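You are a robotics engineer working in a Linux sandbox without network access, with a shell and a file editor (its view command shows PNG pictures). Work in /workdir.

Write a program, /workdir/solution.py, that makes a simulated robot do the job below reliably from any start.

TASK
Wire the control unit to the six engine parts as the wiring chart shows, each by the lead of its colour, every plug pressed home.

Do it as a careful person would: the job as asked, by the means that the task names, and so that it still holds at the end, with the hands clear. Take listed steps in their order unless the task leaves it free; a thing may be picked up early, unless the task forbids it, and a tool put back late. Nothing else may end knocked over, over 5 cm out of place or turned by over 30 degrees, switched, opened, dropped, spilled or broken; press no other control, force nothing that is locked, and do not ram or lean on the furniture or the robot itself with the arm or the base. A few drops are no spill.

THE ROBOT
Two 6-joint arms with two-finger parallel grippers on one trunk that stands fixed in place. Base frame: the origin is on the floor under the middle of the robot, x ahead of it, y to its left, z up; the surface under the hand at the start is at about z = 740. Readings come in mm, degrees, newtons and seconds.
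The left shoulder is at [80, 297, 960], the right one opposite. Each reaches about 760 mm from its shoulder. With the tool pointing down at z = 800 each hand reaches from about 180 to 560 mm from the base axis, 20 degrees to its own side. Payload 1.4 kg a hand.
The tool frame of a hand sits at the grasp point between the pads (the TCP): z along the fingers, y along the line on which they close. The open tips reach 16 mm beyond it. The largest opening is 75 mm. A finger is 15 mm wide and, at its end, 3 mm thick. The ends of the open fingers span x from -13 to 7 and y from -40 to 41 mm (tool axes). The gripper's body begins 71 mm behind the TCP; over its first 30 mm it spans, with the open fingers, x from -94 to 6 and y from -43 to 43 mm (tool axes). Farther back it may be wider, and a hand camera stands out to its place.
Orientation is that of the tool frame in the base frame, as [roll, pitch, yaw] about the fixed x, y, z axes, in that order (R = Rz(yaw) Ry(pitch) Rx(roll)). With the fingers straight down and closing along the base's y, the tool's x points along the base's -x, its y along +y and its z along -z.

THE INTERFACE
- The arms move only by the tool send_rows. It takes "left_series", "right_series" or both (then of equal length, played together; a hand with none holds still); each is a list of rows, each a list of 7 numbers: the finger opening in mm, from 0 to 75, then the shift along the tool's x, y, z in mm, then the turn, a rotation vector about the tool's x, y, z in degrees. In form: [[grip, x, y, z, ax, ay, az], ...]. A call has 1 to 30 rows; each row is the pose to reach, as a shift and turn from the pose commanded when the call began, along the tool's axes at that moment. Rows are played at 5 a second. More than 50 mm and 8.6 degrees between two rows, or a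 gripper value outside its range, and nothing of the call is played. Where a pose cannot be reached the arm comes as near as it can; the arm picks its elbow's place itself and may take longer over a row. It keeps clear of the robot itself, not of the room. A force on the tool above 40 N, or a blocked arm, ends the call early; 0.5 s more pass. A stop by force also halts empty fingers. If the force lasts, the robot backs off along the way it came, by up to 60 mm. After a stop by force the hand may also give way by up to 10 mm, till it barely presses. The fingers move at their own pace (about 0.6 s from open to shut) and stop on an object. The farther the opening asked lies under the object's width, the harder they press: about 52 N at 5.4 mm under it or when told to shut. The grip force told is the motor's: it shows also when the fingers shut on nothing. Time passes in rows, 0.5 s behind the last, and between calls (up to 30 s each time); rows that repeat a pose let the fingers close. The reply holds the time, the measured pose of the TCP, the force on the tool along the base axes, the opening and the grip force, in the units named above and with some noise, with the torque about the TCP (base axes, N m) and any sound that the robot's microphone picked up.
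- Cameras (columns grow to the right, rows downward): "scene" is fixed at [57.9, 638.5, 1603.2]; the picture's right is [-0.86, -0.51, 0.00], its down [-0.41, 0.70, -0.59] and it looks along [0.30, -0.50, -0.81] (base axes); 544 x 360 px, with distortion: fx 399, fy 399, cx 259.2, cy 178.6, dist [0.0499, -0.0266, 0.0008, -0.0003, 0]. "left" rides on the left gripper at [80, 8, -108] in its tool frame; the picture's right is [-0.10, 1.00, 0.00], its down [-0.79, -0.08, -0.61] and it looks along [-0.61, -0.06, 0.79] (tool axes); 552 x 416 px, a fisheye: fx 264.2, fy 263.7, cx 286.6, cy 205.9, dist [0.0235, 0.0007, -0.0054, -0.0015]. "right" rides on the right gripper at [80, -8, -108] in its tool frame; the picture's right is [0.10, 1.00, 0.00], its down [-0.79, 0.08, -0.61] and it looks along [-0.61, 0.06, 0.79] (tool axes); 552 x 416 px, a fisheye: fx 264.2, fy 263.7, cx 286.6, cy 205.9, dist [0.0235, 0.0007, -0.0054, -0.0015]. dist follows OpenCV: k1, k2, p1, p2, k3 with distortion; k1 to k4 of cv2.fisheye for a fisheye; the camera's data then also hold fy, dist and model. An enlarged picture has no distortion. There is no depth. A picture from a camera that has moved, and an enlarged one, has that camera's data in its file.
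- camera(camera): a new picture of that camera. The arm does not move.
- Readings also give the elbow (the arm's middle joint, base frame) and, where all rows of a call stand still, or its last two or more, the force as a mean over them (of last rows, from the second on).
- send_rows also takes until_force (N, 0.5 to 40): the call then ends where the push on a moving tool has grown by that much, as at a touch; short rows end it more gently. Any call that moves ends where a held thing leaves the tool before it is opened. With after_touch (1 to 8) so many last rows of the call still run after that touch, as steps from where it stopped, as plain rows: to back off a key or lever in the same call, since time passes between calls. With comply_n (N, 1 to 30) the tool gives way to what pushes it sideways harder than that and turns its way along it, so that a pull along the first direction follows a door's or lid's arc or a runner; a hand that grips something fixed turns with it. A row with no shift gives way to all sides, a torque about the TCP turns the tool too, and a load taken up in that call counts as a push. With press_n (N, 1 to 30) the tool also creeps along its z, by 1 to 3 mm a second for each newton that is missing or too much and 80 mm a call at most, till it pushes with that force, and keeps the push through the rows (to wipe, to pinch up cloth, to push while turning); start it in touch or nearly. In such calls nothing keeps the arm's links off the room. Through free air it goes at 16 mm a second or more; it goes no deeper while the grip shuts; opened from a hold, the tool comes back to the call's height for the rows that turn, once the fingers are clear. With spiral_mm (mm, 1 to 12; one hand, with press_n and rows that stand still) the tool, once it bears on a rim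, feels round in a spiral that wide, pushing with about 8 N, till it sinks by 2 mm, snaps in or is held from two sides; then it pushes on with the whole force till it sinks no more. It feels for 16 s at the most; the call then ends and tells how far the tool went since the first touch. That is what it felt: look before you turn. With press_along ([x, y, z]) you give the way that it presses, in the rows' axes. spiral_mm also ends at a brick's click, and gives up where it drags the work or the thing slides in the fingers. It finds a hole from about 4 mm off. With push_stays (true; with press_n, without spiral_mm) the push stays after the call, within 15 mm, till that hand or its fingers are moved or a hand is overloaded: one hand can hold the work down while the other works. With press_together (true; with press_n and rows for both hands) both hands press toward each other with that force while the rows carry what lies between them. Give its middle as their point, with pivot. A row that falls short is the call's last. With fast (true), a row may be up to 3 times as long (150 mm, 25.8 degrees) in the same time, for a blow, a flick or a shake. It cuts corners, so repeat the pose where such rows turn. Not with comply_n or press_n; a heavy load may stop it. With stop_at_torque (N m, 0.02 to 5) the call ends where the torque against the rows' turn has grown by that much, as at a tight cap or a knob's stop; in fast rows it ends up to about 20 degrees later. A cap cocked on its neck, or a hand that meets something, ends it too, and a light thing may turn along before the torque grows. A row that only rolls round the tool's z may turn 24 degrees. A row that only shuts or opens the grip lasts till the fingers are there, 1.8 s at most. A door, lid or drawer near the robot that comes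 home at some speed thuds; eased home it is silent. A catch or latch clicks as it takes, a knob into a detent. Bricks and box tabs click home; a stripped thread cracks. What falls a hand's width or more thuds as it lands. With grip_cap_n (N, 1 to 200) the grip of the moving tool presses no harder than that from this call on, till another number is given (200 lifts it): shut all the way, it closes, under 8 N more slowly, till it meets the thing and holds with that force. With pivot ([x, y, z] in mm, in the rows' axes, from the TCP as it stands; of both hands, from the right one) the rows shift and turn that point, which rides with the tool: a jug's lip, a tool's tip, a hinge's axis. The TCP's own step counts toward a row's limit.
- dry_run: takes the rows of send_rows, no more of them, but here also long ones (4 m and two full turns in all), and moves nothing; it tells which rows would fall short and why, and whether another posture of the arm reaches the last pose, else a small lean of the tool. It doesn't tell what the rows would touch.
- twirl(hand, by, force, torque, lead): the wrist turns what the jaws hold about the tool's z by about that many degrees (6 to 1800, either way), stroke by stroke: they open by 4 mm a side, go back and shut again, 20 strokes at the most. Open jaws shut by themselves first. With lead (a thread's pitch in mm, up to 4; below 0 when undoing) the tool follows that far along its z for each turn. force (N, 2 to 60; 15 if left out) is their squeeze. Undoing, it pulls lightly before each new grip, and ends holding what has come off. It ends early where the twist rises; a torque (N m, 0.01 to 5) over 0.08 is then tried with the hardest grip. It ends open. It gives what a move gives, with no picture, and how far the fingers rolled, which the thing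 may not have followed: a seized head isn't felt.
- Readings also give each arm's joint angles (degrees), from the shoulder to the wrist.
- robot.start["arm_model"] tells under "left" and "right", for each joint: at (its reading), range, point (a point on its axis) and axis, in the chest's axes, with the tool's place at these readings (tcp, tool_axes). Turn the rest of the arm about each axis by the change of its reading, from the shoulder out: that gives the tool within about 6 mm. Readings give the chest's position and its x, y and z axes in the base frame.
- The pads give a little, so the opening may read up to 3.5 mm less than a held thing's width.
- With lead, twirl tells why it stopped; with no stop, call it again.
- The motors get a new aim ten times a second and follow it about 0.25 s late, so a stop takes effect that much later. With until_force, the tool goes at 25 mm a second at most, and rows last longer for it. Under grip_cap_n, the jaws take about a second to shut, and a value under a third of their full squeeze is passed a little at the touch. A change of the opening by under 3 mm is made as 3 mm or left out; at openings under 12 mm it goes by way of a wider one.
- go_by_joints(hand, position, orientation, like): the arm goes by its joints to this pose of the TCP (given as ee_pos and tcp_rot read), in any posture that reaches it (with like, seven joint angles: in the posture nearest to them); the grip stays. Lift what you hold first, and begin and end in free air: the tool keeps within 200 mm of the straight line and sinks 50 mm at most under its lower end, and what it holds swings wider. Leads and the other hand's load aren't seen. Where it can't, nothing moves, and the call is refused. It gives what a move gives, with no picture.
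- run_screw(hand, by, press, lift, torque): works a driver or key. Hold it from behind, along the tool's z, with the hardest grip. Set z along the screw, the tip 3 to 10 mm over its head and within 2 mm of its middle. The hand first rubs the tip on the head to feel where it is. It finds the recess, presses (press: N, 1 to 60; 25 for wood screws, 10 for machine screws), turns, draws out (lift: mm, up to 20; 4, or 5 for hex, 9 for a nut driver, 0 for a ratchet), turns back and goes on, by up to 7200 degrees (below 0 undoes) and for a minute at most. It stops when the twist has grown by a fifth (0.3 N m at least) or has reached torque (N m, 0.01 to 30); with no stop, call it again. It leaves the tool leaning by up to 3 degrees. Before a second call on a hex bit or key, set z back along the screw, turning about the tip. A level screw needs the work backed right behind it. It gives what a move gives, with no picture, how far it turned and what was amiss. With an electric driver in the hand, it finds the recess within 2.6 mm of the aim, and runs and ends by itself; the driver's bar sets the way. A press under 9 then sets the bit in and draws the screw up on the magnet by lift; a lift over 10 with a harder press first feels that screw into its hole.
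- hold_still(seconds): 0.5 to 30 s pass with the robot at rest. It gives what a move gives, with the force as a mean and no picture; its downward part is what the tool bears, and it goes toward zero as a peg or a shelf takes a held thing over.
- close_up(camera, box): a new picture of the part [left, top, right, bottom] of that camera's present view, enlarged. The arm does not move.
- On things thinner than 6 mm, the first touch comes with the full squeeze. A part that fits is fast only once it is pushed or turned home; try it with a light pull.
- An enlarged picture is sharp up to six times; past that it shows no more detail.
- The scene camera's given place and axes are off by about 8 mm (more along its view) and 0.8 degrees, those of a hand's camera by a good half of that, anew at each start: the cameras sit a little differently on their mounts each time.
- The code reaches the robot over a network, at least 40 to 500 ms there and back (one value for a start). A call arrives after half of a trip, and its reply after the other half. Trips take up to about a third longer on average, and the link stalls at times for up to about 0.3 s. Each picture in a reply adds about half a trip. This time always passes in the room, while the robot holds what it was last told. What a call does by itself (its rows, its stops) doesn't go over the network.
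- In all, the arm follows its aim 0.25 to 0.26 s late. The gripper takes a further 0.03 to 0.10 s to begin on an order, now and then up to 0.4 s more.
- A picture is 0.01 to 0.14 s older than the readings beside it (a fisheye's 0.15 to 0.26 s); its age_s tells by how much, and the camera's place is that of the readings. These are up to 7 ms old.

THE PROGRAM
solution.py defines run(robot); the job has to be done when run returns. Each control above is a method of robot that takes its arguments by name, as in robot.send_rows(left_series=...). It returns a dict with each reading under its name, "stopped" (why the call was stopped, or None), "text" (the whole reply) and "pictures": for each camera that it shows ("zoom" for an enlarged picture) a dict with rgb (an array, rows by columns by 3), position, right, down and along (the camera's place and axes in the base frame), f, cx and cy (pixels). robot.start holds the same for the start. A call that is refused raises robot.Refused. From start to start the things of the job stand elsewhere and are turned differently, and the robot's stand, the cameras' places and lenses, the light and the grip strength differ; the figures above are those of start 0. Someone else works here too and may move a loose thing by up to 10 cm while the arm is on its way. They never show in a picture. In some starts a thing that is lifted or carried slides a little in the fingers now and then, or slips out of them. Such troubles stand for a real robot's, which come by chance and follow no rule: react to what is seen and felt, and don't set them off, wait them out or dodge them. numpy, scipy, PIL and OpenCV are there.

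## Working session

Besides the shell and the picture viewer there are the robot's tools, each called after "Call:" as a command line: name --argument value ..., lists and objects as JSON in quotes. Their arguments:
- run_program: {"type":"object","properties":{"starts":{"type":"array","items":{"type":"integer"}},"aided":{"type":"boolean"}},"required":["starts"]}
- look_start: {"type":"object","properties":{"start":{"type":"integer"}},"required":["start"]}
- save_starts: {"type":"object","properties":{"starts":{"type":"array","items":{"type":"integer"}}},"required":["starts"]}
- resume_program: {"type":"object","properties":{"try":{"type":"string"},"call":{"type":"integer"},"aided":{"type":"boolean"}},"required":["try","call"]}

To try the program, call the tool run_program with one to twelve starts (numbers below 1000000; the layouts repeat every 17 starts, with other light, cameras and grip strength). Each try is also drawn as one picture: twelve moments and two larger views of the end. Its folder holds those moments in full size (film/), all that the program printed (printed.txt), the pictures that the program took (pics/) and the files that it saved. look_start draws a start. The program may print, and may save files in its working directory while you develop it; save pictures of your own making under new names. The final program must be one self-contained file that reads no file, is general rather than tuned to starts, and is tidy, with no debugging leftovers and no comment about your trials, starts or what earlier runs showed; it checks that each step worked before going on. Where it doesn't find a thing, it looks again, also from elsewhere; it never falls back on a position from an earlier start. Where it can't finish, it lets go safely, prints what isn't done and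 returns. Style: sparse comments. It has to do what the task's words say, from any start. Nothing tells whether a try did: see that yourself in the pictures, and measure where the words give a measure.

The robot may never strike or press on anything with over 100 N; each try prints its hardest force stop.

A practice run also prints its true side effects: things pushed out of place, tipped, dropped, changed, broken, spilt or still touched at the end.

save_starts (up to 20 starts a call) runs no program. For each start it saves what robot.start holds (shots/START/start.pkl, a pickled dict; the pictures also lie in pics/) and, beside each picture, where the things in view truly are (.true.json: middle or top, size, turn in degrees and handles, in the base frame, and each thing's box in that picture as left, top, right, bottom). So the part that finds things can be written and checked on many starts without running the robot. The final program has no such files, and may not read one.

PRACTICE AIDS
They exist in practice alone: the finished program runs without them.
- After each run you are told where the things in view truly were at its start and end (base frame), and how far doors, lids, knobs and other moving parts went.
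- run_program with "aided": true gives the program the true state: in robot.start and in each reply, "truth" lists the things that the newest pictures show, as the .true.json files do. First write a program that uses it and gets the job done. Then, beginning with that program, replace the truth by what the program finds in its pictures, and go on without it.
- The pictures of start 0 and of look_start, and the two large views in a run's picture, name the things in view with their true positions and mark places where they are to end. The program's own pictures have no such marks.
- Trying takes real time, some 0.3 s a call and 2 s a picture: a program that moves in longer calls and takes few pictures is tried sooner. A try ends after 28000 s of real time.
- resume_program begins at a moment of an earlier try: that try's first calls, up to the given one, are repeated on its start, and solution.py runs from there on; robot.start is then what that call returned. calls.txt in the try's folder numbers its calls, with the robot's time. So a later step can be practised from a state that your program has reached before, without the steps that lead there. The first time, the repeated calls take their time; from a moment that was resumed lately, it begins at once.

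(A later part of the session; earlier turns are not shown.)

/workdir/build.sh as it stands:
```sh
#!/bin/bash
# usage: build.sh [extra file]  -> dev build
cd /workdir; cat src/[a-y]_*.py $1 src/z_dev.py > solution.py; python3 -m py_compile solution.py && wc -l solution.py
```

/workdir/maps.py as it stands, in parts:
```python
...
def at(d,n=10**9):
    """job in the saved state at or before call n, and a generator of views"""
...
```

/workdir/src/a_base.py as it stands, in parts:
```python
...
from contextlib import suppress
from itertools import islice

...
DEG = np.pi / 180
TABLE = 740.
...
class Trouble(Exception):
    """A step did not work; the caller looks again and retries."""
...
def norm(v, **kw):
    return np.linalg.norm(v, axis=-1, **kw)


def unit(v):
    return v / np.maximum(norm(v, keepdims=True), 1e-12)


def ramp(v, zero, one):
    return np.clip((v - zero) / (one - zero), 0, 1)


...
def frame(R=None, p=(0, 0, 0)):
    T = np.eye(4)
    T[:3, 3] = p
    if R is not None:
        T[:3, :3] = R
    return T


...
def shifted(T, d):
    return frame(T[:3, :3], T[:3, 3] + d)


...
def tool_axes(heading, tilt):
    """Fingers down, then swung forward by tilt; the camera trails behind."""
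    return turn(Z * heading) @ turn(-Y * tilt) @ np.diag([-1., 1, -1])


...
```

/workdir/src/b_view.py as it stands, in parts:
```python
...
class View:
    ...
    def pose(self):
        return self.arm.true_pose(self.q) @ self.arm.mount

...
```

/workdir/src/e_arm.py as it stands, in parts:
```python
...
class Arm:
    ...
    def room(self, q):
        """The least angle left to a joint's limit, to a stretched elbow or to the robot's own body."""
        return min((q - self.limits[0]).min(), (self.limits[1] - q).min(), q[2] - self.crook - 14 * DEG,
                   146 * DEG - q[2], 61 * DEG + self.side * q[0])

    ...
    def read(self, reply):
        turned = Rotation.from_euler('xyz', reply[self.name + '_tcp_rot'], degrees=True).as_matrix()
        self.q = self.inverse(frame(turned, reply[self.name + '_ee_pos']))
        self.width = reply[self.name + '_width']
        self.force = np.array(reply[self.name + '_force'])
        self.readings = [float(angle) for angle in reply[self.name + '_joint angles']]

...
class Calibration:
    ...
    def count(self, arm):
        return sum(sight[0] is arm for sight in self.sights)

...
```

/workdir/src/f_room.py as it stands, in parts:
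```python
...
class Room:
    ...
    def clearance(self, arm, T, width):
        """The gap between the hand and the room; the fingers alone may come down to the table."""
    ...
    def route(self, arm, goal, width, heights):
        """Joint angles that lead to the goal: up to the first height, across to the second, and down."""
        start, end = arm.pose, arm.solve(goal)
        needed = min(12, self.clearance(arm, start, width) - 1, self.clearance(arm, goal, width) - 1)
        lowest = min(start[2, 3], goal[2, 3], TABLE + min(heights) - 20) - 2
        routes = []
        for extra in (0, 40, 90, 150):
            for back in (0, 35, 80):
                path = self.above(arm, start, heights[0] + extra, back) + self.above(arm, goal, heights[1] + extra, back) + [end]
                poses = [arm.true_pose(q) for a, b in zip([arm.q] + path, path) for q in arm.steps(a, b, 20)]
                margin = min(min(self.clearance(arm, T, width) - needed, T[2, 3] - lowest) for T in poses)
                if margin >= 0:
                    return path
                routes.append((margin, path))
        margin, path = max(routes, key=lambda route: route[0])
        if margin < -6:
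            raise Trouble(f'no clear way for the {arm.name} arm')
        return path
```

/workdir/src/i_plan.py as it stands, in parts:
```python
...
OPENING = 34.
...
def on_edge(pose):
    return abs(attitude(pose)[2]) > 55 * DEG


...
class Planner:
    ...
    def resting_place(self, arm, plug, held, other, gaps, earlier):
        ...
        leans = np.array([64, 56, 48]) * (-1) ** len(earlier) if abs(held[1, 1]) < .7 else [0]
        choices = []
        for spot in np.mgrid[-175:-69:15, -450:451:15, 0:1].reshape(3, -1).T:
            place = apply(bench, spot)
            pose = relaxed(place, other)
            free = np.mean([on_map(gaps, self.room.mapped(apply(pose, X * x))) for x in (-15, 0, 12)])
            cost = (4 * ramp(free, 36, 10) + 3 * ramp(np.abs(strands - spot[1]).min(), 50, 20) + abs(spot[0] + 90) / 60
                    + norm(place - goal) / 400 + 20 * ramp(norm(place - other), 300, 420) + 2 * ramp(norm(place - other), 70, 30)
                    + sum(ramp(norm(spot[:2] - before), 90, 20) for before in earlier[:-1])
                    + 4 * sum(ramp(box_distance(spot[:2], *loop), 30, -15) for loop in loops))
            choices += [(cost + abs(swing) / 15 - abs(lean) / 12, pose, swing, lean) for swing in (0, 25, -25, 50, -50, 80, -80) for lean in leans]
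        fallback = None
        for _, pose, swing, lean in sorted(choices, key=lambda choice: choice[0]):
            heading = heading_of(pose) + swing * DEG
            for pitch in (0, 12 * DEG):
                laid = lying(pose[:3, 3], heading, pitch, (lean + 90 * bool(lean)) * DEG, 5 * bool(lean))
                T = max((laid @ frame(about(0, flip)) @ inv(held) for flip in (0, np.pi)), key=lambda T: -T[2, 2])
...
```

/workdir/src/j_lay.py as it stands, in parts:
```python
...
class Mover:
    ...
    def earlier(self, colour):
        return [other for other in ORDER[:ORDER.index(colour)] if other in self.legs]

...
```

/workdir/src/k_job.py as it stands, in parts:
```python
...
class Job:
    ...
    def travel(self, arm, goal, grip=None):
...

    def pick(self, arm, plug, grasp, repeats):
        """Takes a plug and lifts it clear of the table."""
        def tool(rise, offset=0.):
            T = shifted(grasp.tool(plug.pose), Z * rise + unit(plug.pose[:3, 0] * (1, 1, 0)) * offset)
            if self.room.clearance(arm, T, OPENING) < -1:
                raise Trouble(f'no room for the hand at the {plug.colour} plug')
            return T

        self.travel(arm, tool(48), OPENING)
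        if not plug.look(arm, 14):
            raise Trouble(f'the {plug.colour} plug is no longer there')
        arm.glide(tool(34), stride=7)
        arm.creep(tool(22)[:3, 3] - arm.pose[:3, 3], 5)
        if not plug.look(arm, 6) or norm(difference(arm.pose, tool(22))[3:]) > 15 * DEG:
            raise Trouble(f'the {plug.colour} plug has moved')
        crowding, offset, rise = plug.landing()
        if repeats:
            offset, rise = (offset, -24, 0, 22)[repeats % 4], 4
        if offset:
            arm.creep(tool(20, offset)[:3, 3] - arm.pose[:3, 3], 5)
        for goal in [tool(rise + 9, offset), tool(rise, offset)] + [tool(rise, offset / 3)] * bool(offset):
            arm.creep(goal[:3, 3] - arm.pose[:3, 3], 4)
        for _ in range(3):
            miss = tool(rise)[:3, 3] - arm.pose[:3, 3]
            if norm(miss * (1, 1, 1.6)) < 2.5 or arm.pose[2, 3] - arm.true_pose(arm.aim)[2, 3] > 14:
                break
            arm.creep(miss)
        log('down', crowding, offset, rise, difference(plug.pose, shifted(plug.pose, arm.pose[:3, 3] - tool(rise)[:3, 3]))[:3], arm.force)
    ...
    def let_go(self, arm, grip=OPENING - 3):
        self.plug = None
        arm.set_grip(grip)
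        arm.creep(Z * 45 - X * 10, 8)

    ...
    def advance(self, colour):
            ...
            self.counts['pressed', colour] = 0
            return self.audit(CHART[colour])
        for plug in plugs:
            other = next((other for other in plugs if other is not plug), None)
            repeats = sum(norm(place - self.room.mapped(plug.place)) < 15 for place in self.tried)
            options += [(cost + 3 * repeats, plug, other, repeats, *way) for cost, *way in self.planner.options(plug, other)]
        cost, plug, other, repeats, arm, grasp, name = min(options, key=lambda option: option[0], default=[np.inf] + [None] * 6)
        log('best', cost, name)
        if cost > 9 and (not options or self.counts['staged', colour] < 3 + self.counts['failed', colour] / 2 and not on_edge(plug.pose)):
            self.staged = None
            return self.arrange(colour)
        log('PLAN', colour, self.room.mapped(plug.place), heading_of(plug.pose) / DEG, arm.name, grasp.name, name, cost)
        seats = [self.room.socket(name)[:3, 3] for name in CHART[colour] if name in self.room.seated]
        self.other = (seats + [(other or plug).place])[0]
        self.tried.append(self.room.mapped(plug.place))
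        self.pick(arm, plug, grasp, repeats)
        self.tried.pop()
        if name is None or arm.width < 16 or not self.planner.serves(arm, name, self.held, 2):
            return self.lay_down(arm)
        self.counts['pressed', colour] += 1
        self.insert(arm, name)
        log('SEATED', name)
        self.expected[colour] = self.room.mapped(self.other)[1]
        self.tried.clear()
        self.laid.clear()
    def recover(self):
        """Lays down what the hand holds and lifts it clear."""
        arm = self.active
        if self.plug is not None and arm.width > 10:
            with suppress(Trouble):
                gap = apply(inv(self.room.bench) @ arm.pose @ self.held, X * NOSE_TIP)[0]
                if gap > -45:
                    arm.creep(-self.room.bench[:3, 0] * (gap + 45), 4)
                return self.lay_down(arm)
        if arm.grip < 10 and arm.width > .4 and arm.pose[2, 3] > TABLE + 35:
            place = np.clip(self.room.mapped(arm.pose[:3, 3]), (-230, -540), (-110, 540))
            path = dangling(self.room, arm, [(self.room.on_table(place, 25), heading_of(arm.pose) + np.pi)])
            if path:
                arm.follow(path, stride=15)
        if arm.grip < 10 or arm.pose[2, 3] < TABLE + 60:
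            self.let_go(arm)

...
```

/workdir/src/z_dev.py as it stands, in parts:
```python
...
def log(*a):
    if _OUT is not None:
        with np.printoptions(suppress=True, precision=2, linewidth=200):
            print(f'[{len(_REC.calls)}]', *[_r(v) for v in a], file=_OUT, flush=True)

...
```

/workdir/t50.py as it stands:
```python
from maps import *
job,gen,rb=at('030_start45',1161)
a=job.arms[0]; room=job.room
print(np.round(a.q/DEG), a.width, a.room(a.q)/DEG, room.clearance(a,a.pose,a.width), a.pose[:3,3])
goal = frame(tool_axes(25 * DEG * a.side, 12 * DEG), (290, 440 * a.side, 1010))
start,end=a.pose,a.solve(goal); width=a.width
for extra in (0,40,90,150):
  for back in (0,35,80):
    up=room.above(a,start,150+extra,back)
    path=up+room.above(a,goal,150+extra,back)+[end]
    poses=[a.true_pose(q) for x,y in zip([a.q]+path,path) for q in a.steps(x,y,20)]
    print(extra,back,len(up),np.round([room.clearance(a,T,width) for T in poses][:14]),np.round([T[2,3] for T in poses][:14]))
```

```bash
cd /workdir && python3 - <<'EOF'
import re
def sub(f,a,b):
    s=open(f).read(); assert s.count(a)==1,(f,a,s.count(a)); open(f,'w').write(s.replace(a,b))
sub('src/f_room.py',"for extra in (0, 40, 90, 150):","for extra in (0, 40, 90, 150, -40, -80):")
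sub('src/f_room.py',"if margin < -6:","if margin < min(-6, -needed):")
sub('src/k_job.py',"if arm.grip < 10 or arm.pose[2, 3] < TABLE + 60:","if arm.grip < 10 or arm.pose[2, 3] < TABLE + 90:")
sub('src/i_plan.py',"+ sum(ramp(norm(spot[:2] - before), 90, 20) for before in earlier[:-1])","+ 2 * sum(ramp(norm(spot[:2] - before), 90, 20) for before in earlier[:-1])")
sub('src/k_job.py',"""        if cost > 9 and (not options or self.counts['staged', colour] < 3 + self.counts['failed', colour] / 2 and not on_edge(plug.pose)):
""","""        patient = self.counts['staged', colour] < 3 + 2 * whole + self.counts['failed', colour] / 2
        if cost > 9 and (not options or patient and (whole or not on_edge(plug.pose))):
""")
sub('src/k_job.py',"""        self.pick(arm, plug, grasp, repeats)
""","""        self.approach(arm, plug, grasp)
        if whole and patient and on_edge(plug.pose):
            self.staged = None
            return self.let_go(arm)
        self.pick(arm, plug, grasp, repeats)
""")
sub('src/k_job.py','''    def pick(self, arm, plug, grasp, repeats):
        """Takes a plug and lifts it clear of the table."""
        def tool(rise, offset=0.):
            T = shifted(grasp.tool(plug.pose), Z * rise + unit(plug.pose[:3, 0] * (1, 1, 0)) * offset)
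            if self.room.clearance(arm, T, OPENING) < -1:
                raise Trouble(f'no room for the hand at the {plug.colour} plug')
            return T

        self.travel(arm, tool(48), OPENING)
''','''    def over(self, arm, plug, grasp, rise, offset=0.):
        """The grasp's pose, raised and shifted along the plug."""
        T = shifted(grasp.tool(plug.pose), Z * rise + unit(plug.pose[:3, 0] * (1, 1, 0)) * offset)
        if self.room.clearance(arm, T, OPENING) < -1:
            raise Trouble(f'no room for the hand at the {plug.colour} plug')
        return T

    def approach(self, arm, plug, grasp):
        """Brings the open fingers over a plug, looking at it twice on the way."""
        tool = partial(self.over, arm, plug, grasp)
        self.travel(arm, tool(48), OPENING)
''')
sub('src/k_job.py','''            raise Trouble(f'the {plug.colour} plug has moved')
''','''            raise Trouble(f'the {plug.colour} plug has moved')

    def pick(self, arm, plug, grasp, repeats):
        """Takes the plug under the fingers and lifts it clear of the table."""
        tool = partial(self.over, arm, plug, grasp)
''')
sub('src/a_base.py',"from itertools import islice","from functools import partial\nfrom itertools import islice")
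EOF
./build.sh && cat src/b_view.py src/c_bench.py src/d_plug.py
```

```text
2222 solution.py
# ---------------------------------------------------------------- pictures

def sample(image, uv):
    flat = np.asarray(uv, np.float32).reshape(-1, 2)
    padded = np.concatenate([flat, np.zeros((-len(flat) % 1024, 2), np.float32)]).reshape(-1, 1024, 2)
    out = cv2.remap(image, padded, None, cv2.INTER_LINEAR, borderMode=cv2.BORDER_REPLICATE)
    return out.reshape((-1,) + image.shape[2:])[:len(flat)].reshape(np.shape(uv)[:-1] + image.shape[2:])


# Where each hue begins, is sure from and to, and ends, in degrees.
HUES = {'red': (-35, -20, 8, 13), 'orange': (8, 13, 23, 27), 'wood': (23, 27, 37, 41), 'yellow': (37, 41, 60, 70),
        'green': (70, 95, 160, 180), 'blue': (190, 205, 250, 270)}


def likeness(rgb, colour):
    """From 0 to 1, how well balanced pixels fit a colour."""
    hue, saturation, value = cv2.cvtColor(np.float32(rgb).reshape(1, -1, 3), cv2.COLOR_RGB2HSV).T.reshape(3, *rgb.shape[:-1])
    if colour == 'white':
        return ramp(saturation, .28, .18) * ramp(value, 100, 145)
    if colour == 'dark':
        return ramp(saturation * value / (value + 10), .42, .27) * ramp(value, 150, 105)
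    pale = .12 if colour == 'wood' else .35 if colour == 'yellow' else .22
    return np.interp((hue + 60) % 360 - 60, HUES[colour], (0, 1, 1, 0)) * ramp(saturation, pale, pale + .14) * ramp(value, 25, 50)


class View:
    """A hand camera's picture, with its lens and the state of the hand."""

    def __init__(self, picture, arm):
        self.f = np.array([picture['f'], picture.get('fy', picture['f'])], float)
        self.c = np.array([picture['cx'], picture['cy']], float)
        self.k = np.array(picture['dist']) if picture.get('model') == 'fisheye' else None
        self.size = np.array(picture['rgb'].shape[1::-1])
        u, _, vt = np.linalg.svd(np.array([picture['right'], picture['down'], picture['along']]).T)
        self.reported = frame(u @ vt, picture['position'])
        self.arm, self.q, self.width = arm, arm.q.copy(), arm.width
        self.rgb = picture['rgb'].astype(np.float32)
        if arm.gain is not None:
            self.rgb *= arm.gain.astype(np.float32)
            small = self.rgb[::4, ::4]
            wood = (likeness(small, 'wood') > .8) & (small[..., 0] > 50) & (small[..., 2] < .6 * small[..., 0])
            if wood.mean() > .06:
                self.rgb *= np.float32(np.clip(WOOD[0] / np.median(small[wood][:, 0]), .6, 1.6))
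        self.gripper = [planes_of(solid) for solid in gripper_solids(self.width)]

    @property
    def pose(self):
        return self.arm.true_pose(self.q) @ self.arm.mount

    def distort(self, t):
        u = t * t
        return 1 + u * (self.k[0] + u * (self.k[1] + u * (self.k[2] + u * self.k[3])))

    def project(self, P):
        if self.k is None:
            return P[..., :2] / np.maximum(P[..., 2:], 1e-3) * self.f + self.c
        t = np.minimum(np.arctan2(norm(P[..., :2], keepdims=True), P[..., 2:]), 1.4)
        return unit(P[..., :2]) * t * self.distort(t) * self.f + self.c

    def rays(self, uv):
        p = (np.asarray(uv, float) - self.c) / self.f
        if self.k is None:
            return unit(np.concatenate([p, np.ones_like(p[..., :1])], -1))
        r = t = np.minimum(norm(p, keepdims=True), 1.25)
        for _ in range(5):
            t = r / self.distort(t)
        return np.concatenate([unit(p) * np.sin(t), np.cos(t)], -1)

    def sees(self, P, margin=1.):
        """Which points (camera frame) lie in the picture and clear of the gripper."""
        uv = self.project(P)
        seen = (uv > 3).all(-1) & (uv < self.size - 4).all(-1) & (P[..., 2] > .52 * norm(P))
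        if margin is not None:
            mount = self.arm.mount
            in_tool = apply(mount, P)
            for planes in self.gripper:
                seen &= ~hidden(in_tool, mount[:3, 3], planes, margin)
        return seen


# Edge samples are rows of ten: point, direction, outward side and kind.
DARK_INSIDE, LIGHT_INSIDE, METAL_INSIDE, PLUG_BODY, PLUG_DARK = range(5)


def line(a, b, outward, count, kind):
    a, b = np.asarray(a, float), np.asarray(b, float)
    rows = np.empty((count, 10))
    rows[:, :3] = a + (np.arange(count)[:, None] + .5) / count * (b - a)
    rows[:, 3:] = (*unit(b - a), *outward, kind)
    return rows


def rectangle(x, y, z, width, height, counts, kind):
    w, h = width / 2, height / 2
    return np.vstack([line((x, y - w + .8, z + s * h), (x, y + w - .8, z + s * h), s * Z, counts[0], kind) for s in (1, -1)]
                     + [line((x, y + s * w, z - h + .8), (x, y + s * w, z + h - .8), s * Y, counts[1], kind) for s in (1, -1)])


def outline(middle, half, radius, eye, counts, kind):
    """The silhouette of a rounded box as seen from the eye."""
    rows, inner, axes = [np.empty((0, 10))], np.subtract(half, radius), np.eye(3)
    for a, b, c in ((0, 1, 2), (1, 2, 0), (2, 0, 1)):
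        for sb, sc in ((1, 1), (1, -1), (-1, 1), (-1, -1)):
            edge = middle + sb * inner[b] * axes[b] + sc * inner[c] * axes[c]
            v = eye - edge
            if counts[a] and (v[b] * sb > radius) != (v[c] * sc > radius):
                reach = np.arccos(min(radius / np.hypot(v[b], v[c]), 1))
                angles = np.arctan2(v[c], v[b]) + np.array([reach, -reach])
                angle = angles[np.argmax(np.cos(angles) * sb + np.sin(angles) * sc)]
                n, d = np.cos(angle) * axes[b] + np.sin(angle) * axes[c], (inner[a] - .3) * axes[a]
                rows.append(line(edge + radius * n - d, edge + radius * n + d, n, counts[a], kind))
    return np.vstack(rows)


def edge_profiles(view, T, edges, reach, colour):
    """Each edge's place in the picture, its normal, and the edge strength along that normal."""
    P, R = apply(T, edges[:, :3]), T[:3, :3]
    uv = view.project(P)
    along = unit(view.project(P + .2 * edges[:, 3:6] @ R.T) - uv)
    normal = along[:, ::-1] * [1, -1]
    normal *= np.sign(np.sum(normal * (view.project(P + .2 * edges[:, 6:9] @ R.T) - uv), 1, keepdims=True))
    steps = np.arange(-2 * reach - 6, 2 * reach + 7) / 2
    spread = np.array([-1., 0, 1])[:, None] * (1 if view.k is not None else 2)
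    rgb = sample(view.rgb, uv[:, None, None] + steps[:, None, None] * normal[:, None, None]
                 + spread * along[:, None, None]).mean(2)
    slope = 2 * gaussian_filter1d(np.log(rgb + 60), 1.5, axis=1, order=1)
    kind = edges[:, 9, None]
    if colour is None:
        strength = np.select([kind == DARK_INSIDE, kind == LIGHT_INSIDE],
                             [slope.mean(2), -slope[..., 2]], 2 * (slope[..., 0] - slope[..., 2]))
    else:
        inside = np.where(kind == PLUG_BODY, likeness(rgb, colour), likeness(rgb, 'dark'))
        strength = norm(slope) * np.roll(inside, 5, 1) * (1 - .8 * np.roll(inside, -5, 1))
    return uv, normal, steps[6:-6], strength[:, 6:-6]


def fit_edges(view, T, edges_for, spread, reaches, colour=None, prior=None):
    """Refines a pose (camera frame) against a model's edges.

    Returns the pose, the information on it and the share of edges that fit."""
    prior = T if prior is None else prior
    stiffness = np.diag(1 / np.square(spread))
    for reach in reaches:
        edges = edges_for(T)
        if len(edges) < 12:
            return T, np.zeros((6, 6)), 0.
        uv, normal, steps, strength = edge_profiles(view, T, edges, int(np.ceil(reach)) + 1, colour)
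        rows = np.arange(len(edges))
        peak = 1 + (np.minimum(strength, .12 + .1 * strength) * np.exp(-.7 * (steps / reach) ** 2))[:, 1:-1].argmax(1)
        for _ in range(3):
            peak = np.clip(peak + np.argmax([strength[rows, peak + s] for s in (-1, 0, 1)], 0) - 1, 1, len(steps) - 2)
        a, b, c = (strength[rows, peak + s] for s in (-1, 0, 1))
        found = uv + normal * (steps[peak] + .5 * np.clip(.5 * (a - c) / np.minimum(a - 2 * b + c, -1e-9), -1, 1))[:, None]
        trust = ramp(b, .008, .03)

        def misfit(pose):
            return np.sum((view.project(apply(pose, edges[:, :3])) - found) * normal, 1)

        scale = max(reach / 3, .5)
        for _ in range(4):
            r = misfit(T)
            J = np.array([(misfit(nudged(T, e)) - r) / 1e-4 for e in np.eye(6) * 1e-4]).T
            weight = trust / (1 + (r / scale) ** 2) ** 2 / (2 * scale) ** 2
            information = J.T @ (J * weight[:, None])
            T = nudged(T, np.linalg.solve(information + stiffness, stiffness @ difference(T, prior) - J.T @ (weight * r)))
    return T, information, float(np.mean((np.abs(misfit(T)) < 2 * scale) * trust))


def best_shift(view, T, edges, reach, colour=None, depths=(0,)):
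    """Moves a model across and along the line of sight so that the most edges fall on edges in the picture."""
    if len(edges) < 12:
        return T
    middle = apply(T, edges[:, :3]).mean(0)
    centre, scales = view.project(middle), -np.array(depths) / (norm(middle) + depths)
    growth = np.abs(scales).max() * norm(view.project(apply(T, edges[:, :3])) - centre).max()
    uv, normal, steps, strength = edge_profiles(view, T, edges, int(1.5 * reach + growth) + 2, colour)
    strength = gaussian_filter1d(np.clip(strength, 0, .08), 1 + reach / 8, axis=1)
    grid = np.stack(np.meshgrid(*2 * [np.linspace(-reach, reach, 33)]), -1).reshape(-1, 2)
    offsets = grid @ normal.T + scales[:, None, None] * np.sum((uv - centre) * normal, 1)
    score = strength[np.arange(len(edges)), np.rint(2 * (offsets - steps[0])).astype(int)].sum(-1)
    depth, shift = np.unravel_index((score * (1 - .1 * (norm(grid) / reach) ** 2)).argmax(), score.shape)
    a, b = view.rays([centre, centre + grid[shift]])
    return frame(turn(np.cross(a, b))) @ shifted(T, a * depths[depth])


def finger_edges(width, eye):
    rows = []
    for s in (1, -1):
        y = s * width / 2
        rows += [line((7, y + s * 2.97, 15), (7, y + s * 6.02, -2), s * Y, 10, DARK_INSIDE),
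                 line((7, y + s * 6.42, -5), (7, y + s * 9.52, -18), s * Y, 6, DARK_INSIDE),
                 line((7, y + s * .5, 16), (7, y + s * 2, 16), Z, 6, DARK_INSIDE)]
        if s * eye[1] < width / 2 - 4:
            rows += [line((-5.25, y + s * .05, 15), (-24.7, y + s * .53, -6), -s * Y, 10, DARK_INSIDE),
                     line((5.5, y, 16), (-2.7, y, 16), -s * Y + .1 * Z, 4, DARK_INSIDE)]
    return np.vstack(rows)


def fit_fingers(view):
    """Where the camera sits in the tool frame, from a picture of the fingertips."""
    start = inv(view.arm.mount)

    def edges_for(T):
        edges = finger_edges(view.width, inv(T)[:3, 3])
        return edges[view.sees(apply(T, edges[:, :3]), None)]

    fits = []
    for depth in (0, -5, 5, -10, 10):
        T = shifted(start, Z * depth)
        T = shifted(start, best_shift(view, T, edges_for(T), 70)[:3, 3] - start[:3, 3])
        fits.append(fit_edges(view, T, edges_for, [8] * 3 + [.002] * 3, (12, 8, 5, 3, 2), prior=start))
    T, _, share = max(fits, key=lambda fit: fit[2])
    return inv(T)[:3, 3], share


# ---------------------------------------------------------------- the bench in pictures

PLUG_SOLID = planes_of(corners((-22, -10, -7), (12, 10, 7)))
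SOCKET_SOLID = planes_of(corners((0, -12, -9), (14, 12, 9)))
BENCH_EDGES = np.vstack(
    [rectangle(13.9, y, 21, 18.15, 16.15, (4, 4), LIGHT_INSIDE) if name.isdigit()
     else rectangle(13.8, y, 24, 64.15, 17.15, (10, 4), LIGHT_INSIDE) for name, y in SOCKETS.items()]
    + [line((7, -390, -47), (7, 390, -47), -Z, 70, METAL_INSIDE)])


def bench_edges(view, T, plugs):
    """The bench's visible edges; plugs are the poses (bench frame) of plugs in front of it."""
    eye = inv(T)[:3, 3]
    near = [y for y in SOCKETS.values() if norm(eye - Y * y) < 480]
    rows = [BENCH_EDGES]
    for y in near:
        rows.append(outline(np.array([7.93, y, 0]), (7.93, 12.15, 9.23), 3, eye, (3, 6, 4), DARK_INSIDE))
        if view.k is None:
            rows.append(rectangle(2.45, y, 0, 13.2, 7.2, (4, 2), DARK_INSIDE)[4:])
    edges = np.vstack(rows)
    sight = unit(eye - edges[:, :3])
    edges = edges[(norm(eye - edges[:, :3]) < 480) & (sight[:, 0] < -.3) & view.sees(apply(T, edges[:, :3]), 1.5)]
    seen = np.ones(len(edges), bool)
    for y in near:
        own = (edges[:, 9] == DARK_INSIDE) & (np.abs(edges[:, 1] - y) < 15)
        seen &= own | ~hidden(edges[:, :3] - Y * y, eye - Y * y, SOCKET_SOLID, .5)
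    for plug in plugs:
        seen &= ~hidden(apply(inv(plug), edges[:, :3]), apply(inv(plug), eye), PLUG_SOLID, 1.)
    return edges[seen]


def fit_bench(view, T, plugs=(), slack=6.):
    """Refines the bench's pose in the camera frame; slack is how far off it may be."""
    def edges_for(pose):
        return bench_edges(view, pose, plugs)

    edges = edges_for(T)
    if len(edges) < 16:
        return T, np.zeros((6, 6)), 0.
    middle = frame(p=np.median(edges[:, :3], 0))
    reach = slack * view.f[0] / np.percentile(norm(apply(T, edges[:, :3])), 30)
    start = best_shift(view, T, edges, reach)

    def centred(pose):
        rows = edges_for(pose @ inv(middle))
        rows[:, :3] -= middle[:3, 3]
        return rows

    reaches = (5, 4, 3, 2, 1.5) if view.k is not None else (10, 6, 4, 3, 2)
    pose, information, share = fit_edges(view, start @ middle, centred, [slack] * 3 + [slack / 250] * 3, reaches,
                                         prior=T @ middle)
    lever = np.eye(6)
    lever[:3, 3:] = np.cross(middle[:3, 3], np.eye(3))
    return pose @ inv(middle), lever.T @ information @ lever, share


def search_bench(view):
    """Finds the bench in a wide picture with no guess of where it stands."""
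    grey = np.log(cv2.GaussianBlur(view.rgb.mean(2), (0, 0), 1.5) + 20)
    dark = cv2.morphologyEx(grey, cv2.MORPH_BLACKHAT, np.ones((27, 27), np.uint8))
    dark = cv2.GaussianBlur(dark * likeness(cv2.GaussianBlur(view.rgb, (0, 0), 1.5), 'dark'), (0, 0), 3)
    rows, columns = np.nonzero((dark == cv2.dilate(dark, np.ones((13, 13), np.uint8))) & (dark > .2))
    camera, level = view.pose, TABLE + SOCKET_HEIGHT
    eye, rays = camera[:3, 3], view.rays(np.c_[columns, rows])
    lines = rays @ camera[:3, :3].T
    spots = eye + lines * ((level - eye[2]) / np.minimum(lines[:, 2], -.05))[:, None]
    keep = np.nonzero(view.sees(rays * 300, 4.) & (norm(spots - eye) < 700) & (spots[:, 0] > 350))[0]
    keep = keep[np.argsort(-dark[rows[keep], columns[keep]])][:30]
    ys = np.array(list(SOCKETS.values()))
    first, second = (index.ravel() for index in np.triu_indices(len(ys), 2))
    guesses = []
    for a in keep:
        for b in keep:
            if not 70 < spots[a, 1] - spots[b, 1] < 450 or abs(spots[a, 0] - spots[b, 0]) > 160:
                continue
            for ratio in np.linspace(.86, 1.16, 7):
                step = (spots[a] - eye) - (spots[b] - eye) * ratio
                scale = (ys[first] - ys[second]) / norm(step)
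                way = unit(step)
                for i in np.nonzero(np.abs(np.log(scale * ratio ** .5)) < .22)[0] if abs(way[2]) < .12 and way[1] > .85 else ():
                    inward = unit(np.cross(way, Z))
                    guesses.append(frame(np.c_[inward, way, np.cross(inward, way)],
                                         eye + (spots[a] - eye) * scale[i] - way * ys[first[i]] - 3 * inward))
    if not guesses:
        return None
    poses = inv(camera) @ np.array(guesses)
    mouths = np.c_[np.full(len(ys), 3.), ys, np.zeros(len(ys))]
    places = np.einsum('nij,kj->nki', poses[:, :3, :3], np.r_[mouths, mouths + (11, 20, 0), mouths + (11, 0, -24)])
    values = sample(np.minimum(dark, .5), view.project(places + poses[:, None, :3, 3])).reshape(len(poses), 3, -1)
    score = np.clip(values[:, 0] - values[:, 1:].mean(1), -.1, .3).sum(1)
    fits = []
    for _ in range(8):
        best = score.argmax()
        fits.append(fit_bench(view, poses[best], slack=12))
        score[norm(poses[:, :3, 3] - poses[best, :3, 3]) < 14] = -np.inf
    T, _, _ = max(fits, key=lambda fit: fit[2])
    fits = [fit_bench(view, T @ frame(p=Y * shift), slack=8) for shift in (0, 40, -40, 80, -80)]
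    return max(fits, key=lambda fit: fit[2])


# ---------------------------------------------------------------- plugs in pictures

def ring(x, radius):
    angles = np.arange(8) * np.pi / 4
    return np.c_[np.full(8, x), radius * np.cos(angles), radius * np.sin(angles)]


# The convex pieces of a plug from its cable to its nose: where each ends, its corners, whether it is coloured.
PLUG_PIECES = [(-22, np.r_[ring(-30, 2.3), ring(-22, 2.3)], True), (-12, np.r_[ring(-22, 3.2), ring(-12, 5)], False),
               (12, corners(.5 - BODY, BODY - .5), True), (22, corners((12, -6.5, -3.5), (22, 6.5, 3.5)), False)]
BODY_SOLID = planes_of(corners(-BODY, BODY))
TAIL_SOLID = planes_of(np.r_[ring(-40, 3), ring(-22, 3.4), ring(-12, 5.2)])
NOSE_SOLID = planes_of(PLUG_PIECES[3][1])


def plug_edges(view, T, seated=False):
    eye = inv(T)[:3, 3]
    body = outline(np.zeros(3), (12.1, 10.03, 7.05), 1.75, eye, (12, 12, 7), PLUG_BODY)
    body = body[~hidden(body[:, :3], eye, TAIL_SOLID, .5) & ~hidden(body[:, :3], eye, NOSE_SOLID, -.1)]
    rows = [np.empty((0, 10))]
    if not seated:
        rows += [outline(X * 16, (5.95, 6.55, 3.5), radius, eye, counts, PLUG_DARK) for radius, counts in ((0, (5, 0, 0)), (1.2, (0, 7, 0)))]
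    facing, offset = np.arctan2(eye[2], eye[1]), np.hypot(eye[1], eye[2])
    span = np.arccos(np.clip((5 + .175 * (eye[0] + 12)) / offset, -1, 1))
    if .1 < span < 3:
        for angle in (facing + span, facing - span):
            u = np.cos(angle) * Y + np.sin(angle) * Z
            rows.append(line(5 * u - 12 * X, 3.25 * u - 22 * X, u, 5, PLUG_DARK))
    if eye[0] < -.3 * offset:
        for angle in facing + span * np.linspace(-.85, .85, 11):
            u = np.cos(angle) * Y + np.sin(angle) * Z
            rows.append(np.r_[4.95 * u - 12.1 * X, np.cross(X, u), u, PLUG_DARK][None])
    dark = np.vstack(rows)
    dark = dark[(np.abs(dark[:, 0]) > 12) & ~hidden(dark[:, :3] + .7 * dark[:, 6:9] * (dark[:, :1] > 0), eye, BODY_SOLID)]
    edges = np.r_[body, dark[(dark[:, 0] < 21) | (np.abs(dark[:, 1]) < 5.3)]]
    return edges[view.sees(apply(T, edges[:, :3]), .2)]


class Patch:
    """A small square of a picture round a point, resampled for matching whole plugs."""

    def __init__(self, view, point, colour, half=42., count=70):
        self.view, self.count = view, count
        across = unit(np.cross(Y, point))
        self.axes = np.array([across, np.cross(unit(point), across), unit(point)])
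        self.f = norm(point) * count / (2 * half)
        grid = (np.stack(np.meshgrid(*2 * [np.arange(count)]), -1) - count / 2) / self.f
        points = np.dstack([grid, np.ones((count, count))]) @ self.axes * norm(point)
        blur = .4 * view.f[0] / self.f
        rgb = sample(cv2.GaussianBlur(view.rgb, (0, 0), blur) if blur > 1 else view.rgb, view.project(points))
        self.seen = view.sees(points, .5).astype(np.float32)
        self.coloured = likeness(rgb, colour).astype(np.float32)
        self.dark = likeness(rgb, 'dark').astype(np.float32)

    def labels(self, T):
        """0 for background, then 1 to 4 for the plug's pieces."""
        labels, eye_x = np.zeros((self.count,) * 2, np.uint8), inv(T)[0, 3]
        nearest = min(sum(eye_x > piece[0] for piece in PLUG_PIECES), 3)
        for i in sorted(range(4), key=lambda i: -abs(i - nearest)):
            P = apply(T, PLUG_PIECES[i][1]) @ self.axes.T
            uv = np.rint(16 * (P[:, :2] / P[:, 2:] * self.f + self.count / 2)).astype(np.int32)
            cv2.fillConvexPoly(labels, cv2.convexHull(uv), i + 1, shift=4)
        return labels

    def match(self, T, reach):
        """How well a plug fits near this pose, up to 1, and the pose moved to where it fits best."""
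        labels = self.labels(T)
        rim = (cv2.dilate(labels, np.ones((7, 7), np.uint8)) > 0) & (labels == 0)
        rim &= cv2.dilate((labels == 1).astype(np.uint8), np.ones((9, 9), np.uint8)) == 0
        body, dark = (labels == 3) + .7 * (labels == 1), (labels == 2) | (labels == 4)
        pad = int(np.ceil(reach * self.f / norm(T[:3, 3])))
        total = 0
        for image, weights in ((2 * self.coloured - 1, body), (2 * self.dark - 1, 1.3 * dark),
                               (self.coloured, -.9 * rim - .5 * dark), (self.dark, -.3 * rim)):
            total = total + cv2.matchTemplate(np.pad(image * self.seen, pad), weights.astype(np.float32), cv2.TM_CCORR)
        row, column = np.unravel_index(total.argmax(), total.shape)
        step = np.array([column - pad, row - pad]) @ self.axes[:2] * norm(T[:3, 3]) / self.f
        return total.max() / (body.sum() + 1.3 * dark.sum()), shifted(T, step)


def lying(place, heading, pitch=0., roll=0., lift=0.):
    """The pose of a plug that rests on the table, or this much above it."""
    R = about(2, heading) @ about(1, pitch) @ about(0, roll)
    return frame(R, (*place[:2], TABLE + lift + np.abs(R[2]) @ (BODY - 1.5) + 1.5))


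def at_height(camera, point, z):
    """Where the line of sight through a point (camera frame) reaches a height."""
    way = camera[:3, :3] @ unit(point)
    return camera[:3, 3] + way * (z - camera[2, 3]) / min(way[2], -.02)


def match_lying(view, point, colour, reach):
    """The best fits of a plug near a point, lying flat and lying anyhow: their scores and poses (camera frame)."""
    camera = view.pose
    patch = Patch(view, apply(inv(camera), point), colour, 34. + reach)

    def attempt(point, state, reach):
        T = lying(X, *np.multiply(state, (DEG, DEG, DEG, 1)))
        T[:3, 3] = at_height(camera, point, T[2, 3])
        score, T = patch.match(inv(camera) @ T, reach)
        return score - np.abs(state[1:]) @ (.0012, .0008, .002), T, state

    def best(fits):
        return max(fits, key=lambda fit: fit[0])

    fits = [attempt(apply(inv(camera), point), np.array([heading, 0, 0, 0.]), reach) for heading in range(0, 360, 15)]
    first = best(fits)
    flat = best(attempt(first[1][:3, 3], first[2] + (change, 0, 0, 0), 3) for change in (-8, -4, 0, 4, 8))
    free = []
    for fit in flat, best(fit for fit in fits if np.cos((fit[2][0] - first[2][0]) * DEG) < .7):
        for index, changes in ((3, (6, 12, 20)), (2, (-25, 25, -50, 50, -70, 70, 90)), (1, (-12, 12, -25, 25)), (0, (-7, 7)),
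                               (2, (-12, 12)), (1, (-7, 7)), (3, (-3, 3)), (0, (-4, 4))):
            states = [fit[2] + change * np.eye(4)[index] for change in changes]
            fit = best([fit] + [attempt(fit[1][:3, 3], state, 3) for state in states if state[3] >= 0])
        free.append(fit)
    return flat[:2], best(free)[:2]


def match_held(view, T, colour):
    """The best fit of a plug that may have slid or tipped between the fingers: its score and pose."""
    patch = Patch(view, T[:3, 3], colour)
    fit = patch.match(T, 9)
    for changes in ((-20, -10, 10, 20), (-5, 5)):
        fits = [patch.match(fit[1] @ frame(about(1, change * DEG)), 4) for change in changes]
        fit = max([fit] + [(score - .03, pose) for score, pose in fits], key=lambda fit: fit[0])
    return fit


def fit_plug(view, T, colour, spread, slack=2., prior=None, seated=False):
    """Refines a plug's pose (camera frame) in an enlarged picture; returns it and the share of edges that fit."""
    def edges_for(pose):
        return plug_edges(view, pose, seated)

    size = view.f[0] / norm(T[:3, 3])
    start = best_shift(view, T, edges_for(T), slack * size, colour, np.linspace(-4, 4, 9) * slack)
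    reaches = np.maximum(size * np.array([1.4, 1, .7, .5, .35, .35]), 2)
    fit, _, share = fit_edges(view, frame(T[:3, :3], start[:3, 3]), edges_for, spread, reaches, colour, T if prior is None else prior)
    return fit, share
```

```bash
cd /workdir && python3 - <<'EOF'
def sub(f,a,b):
    s=open(f).read(); assert s.count(a)==1,(f,a,s.count(a)); open(f,'w').write(s.replace(a,b))
sub('src/k_job.py',"""            self.staged = None
            return self.let_go(arm)
""","""            log('TROUBLE on edge')
            self.staged, self.tried = None, []
            return self.let_go(arm)
""")
EOF
./build.sh && python3 t50.py >/dev/null && python3 - <<'EOF'
import sys; sys.argv=['x']
from maps import *
job,gen,rb=at('030_start45',1161)
a=job.arms[0]
goal = frame(tool_axes(25 * DEG * a.side, 12 * DEG), (290, 440 * a.side, 1010))
print(np.round(np.array(job.room.route(a,goal,a.width,(150,150)))/DEG))
EOF
cp -r src old/src031
```

```text
2223 solution.py
[[-56.  60.  66.  80. -41. -52.]
 [ 30.  -2. 100.  70.   2.   1.]]
```

```bash
cd /workdir && sed -i 's/for extra in (0, 40, 90, 150, -40, -80):/for extra in (0, 40, 90, 150):/' src/f_room.py && ./build.sh && rm -rf old/src031 && cp -r src old/src031
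```

```text
2223 solution.py
```

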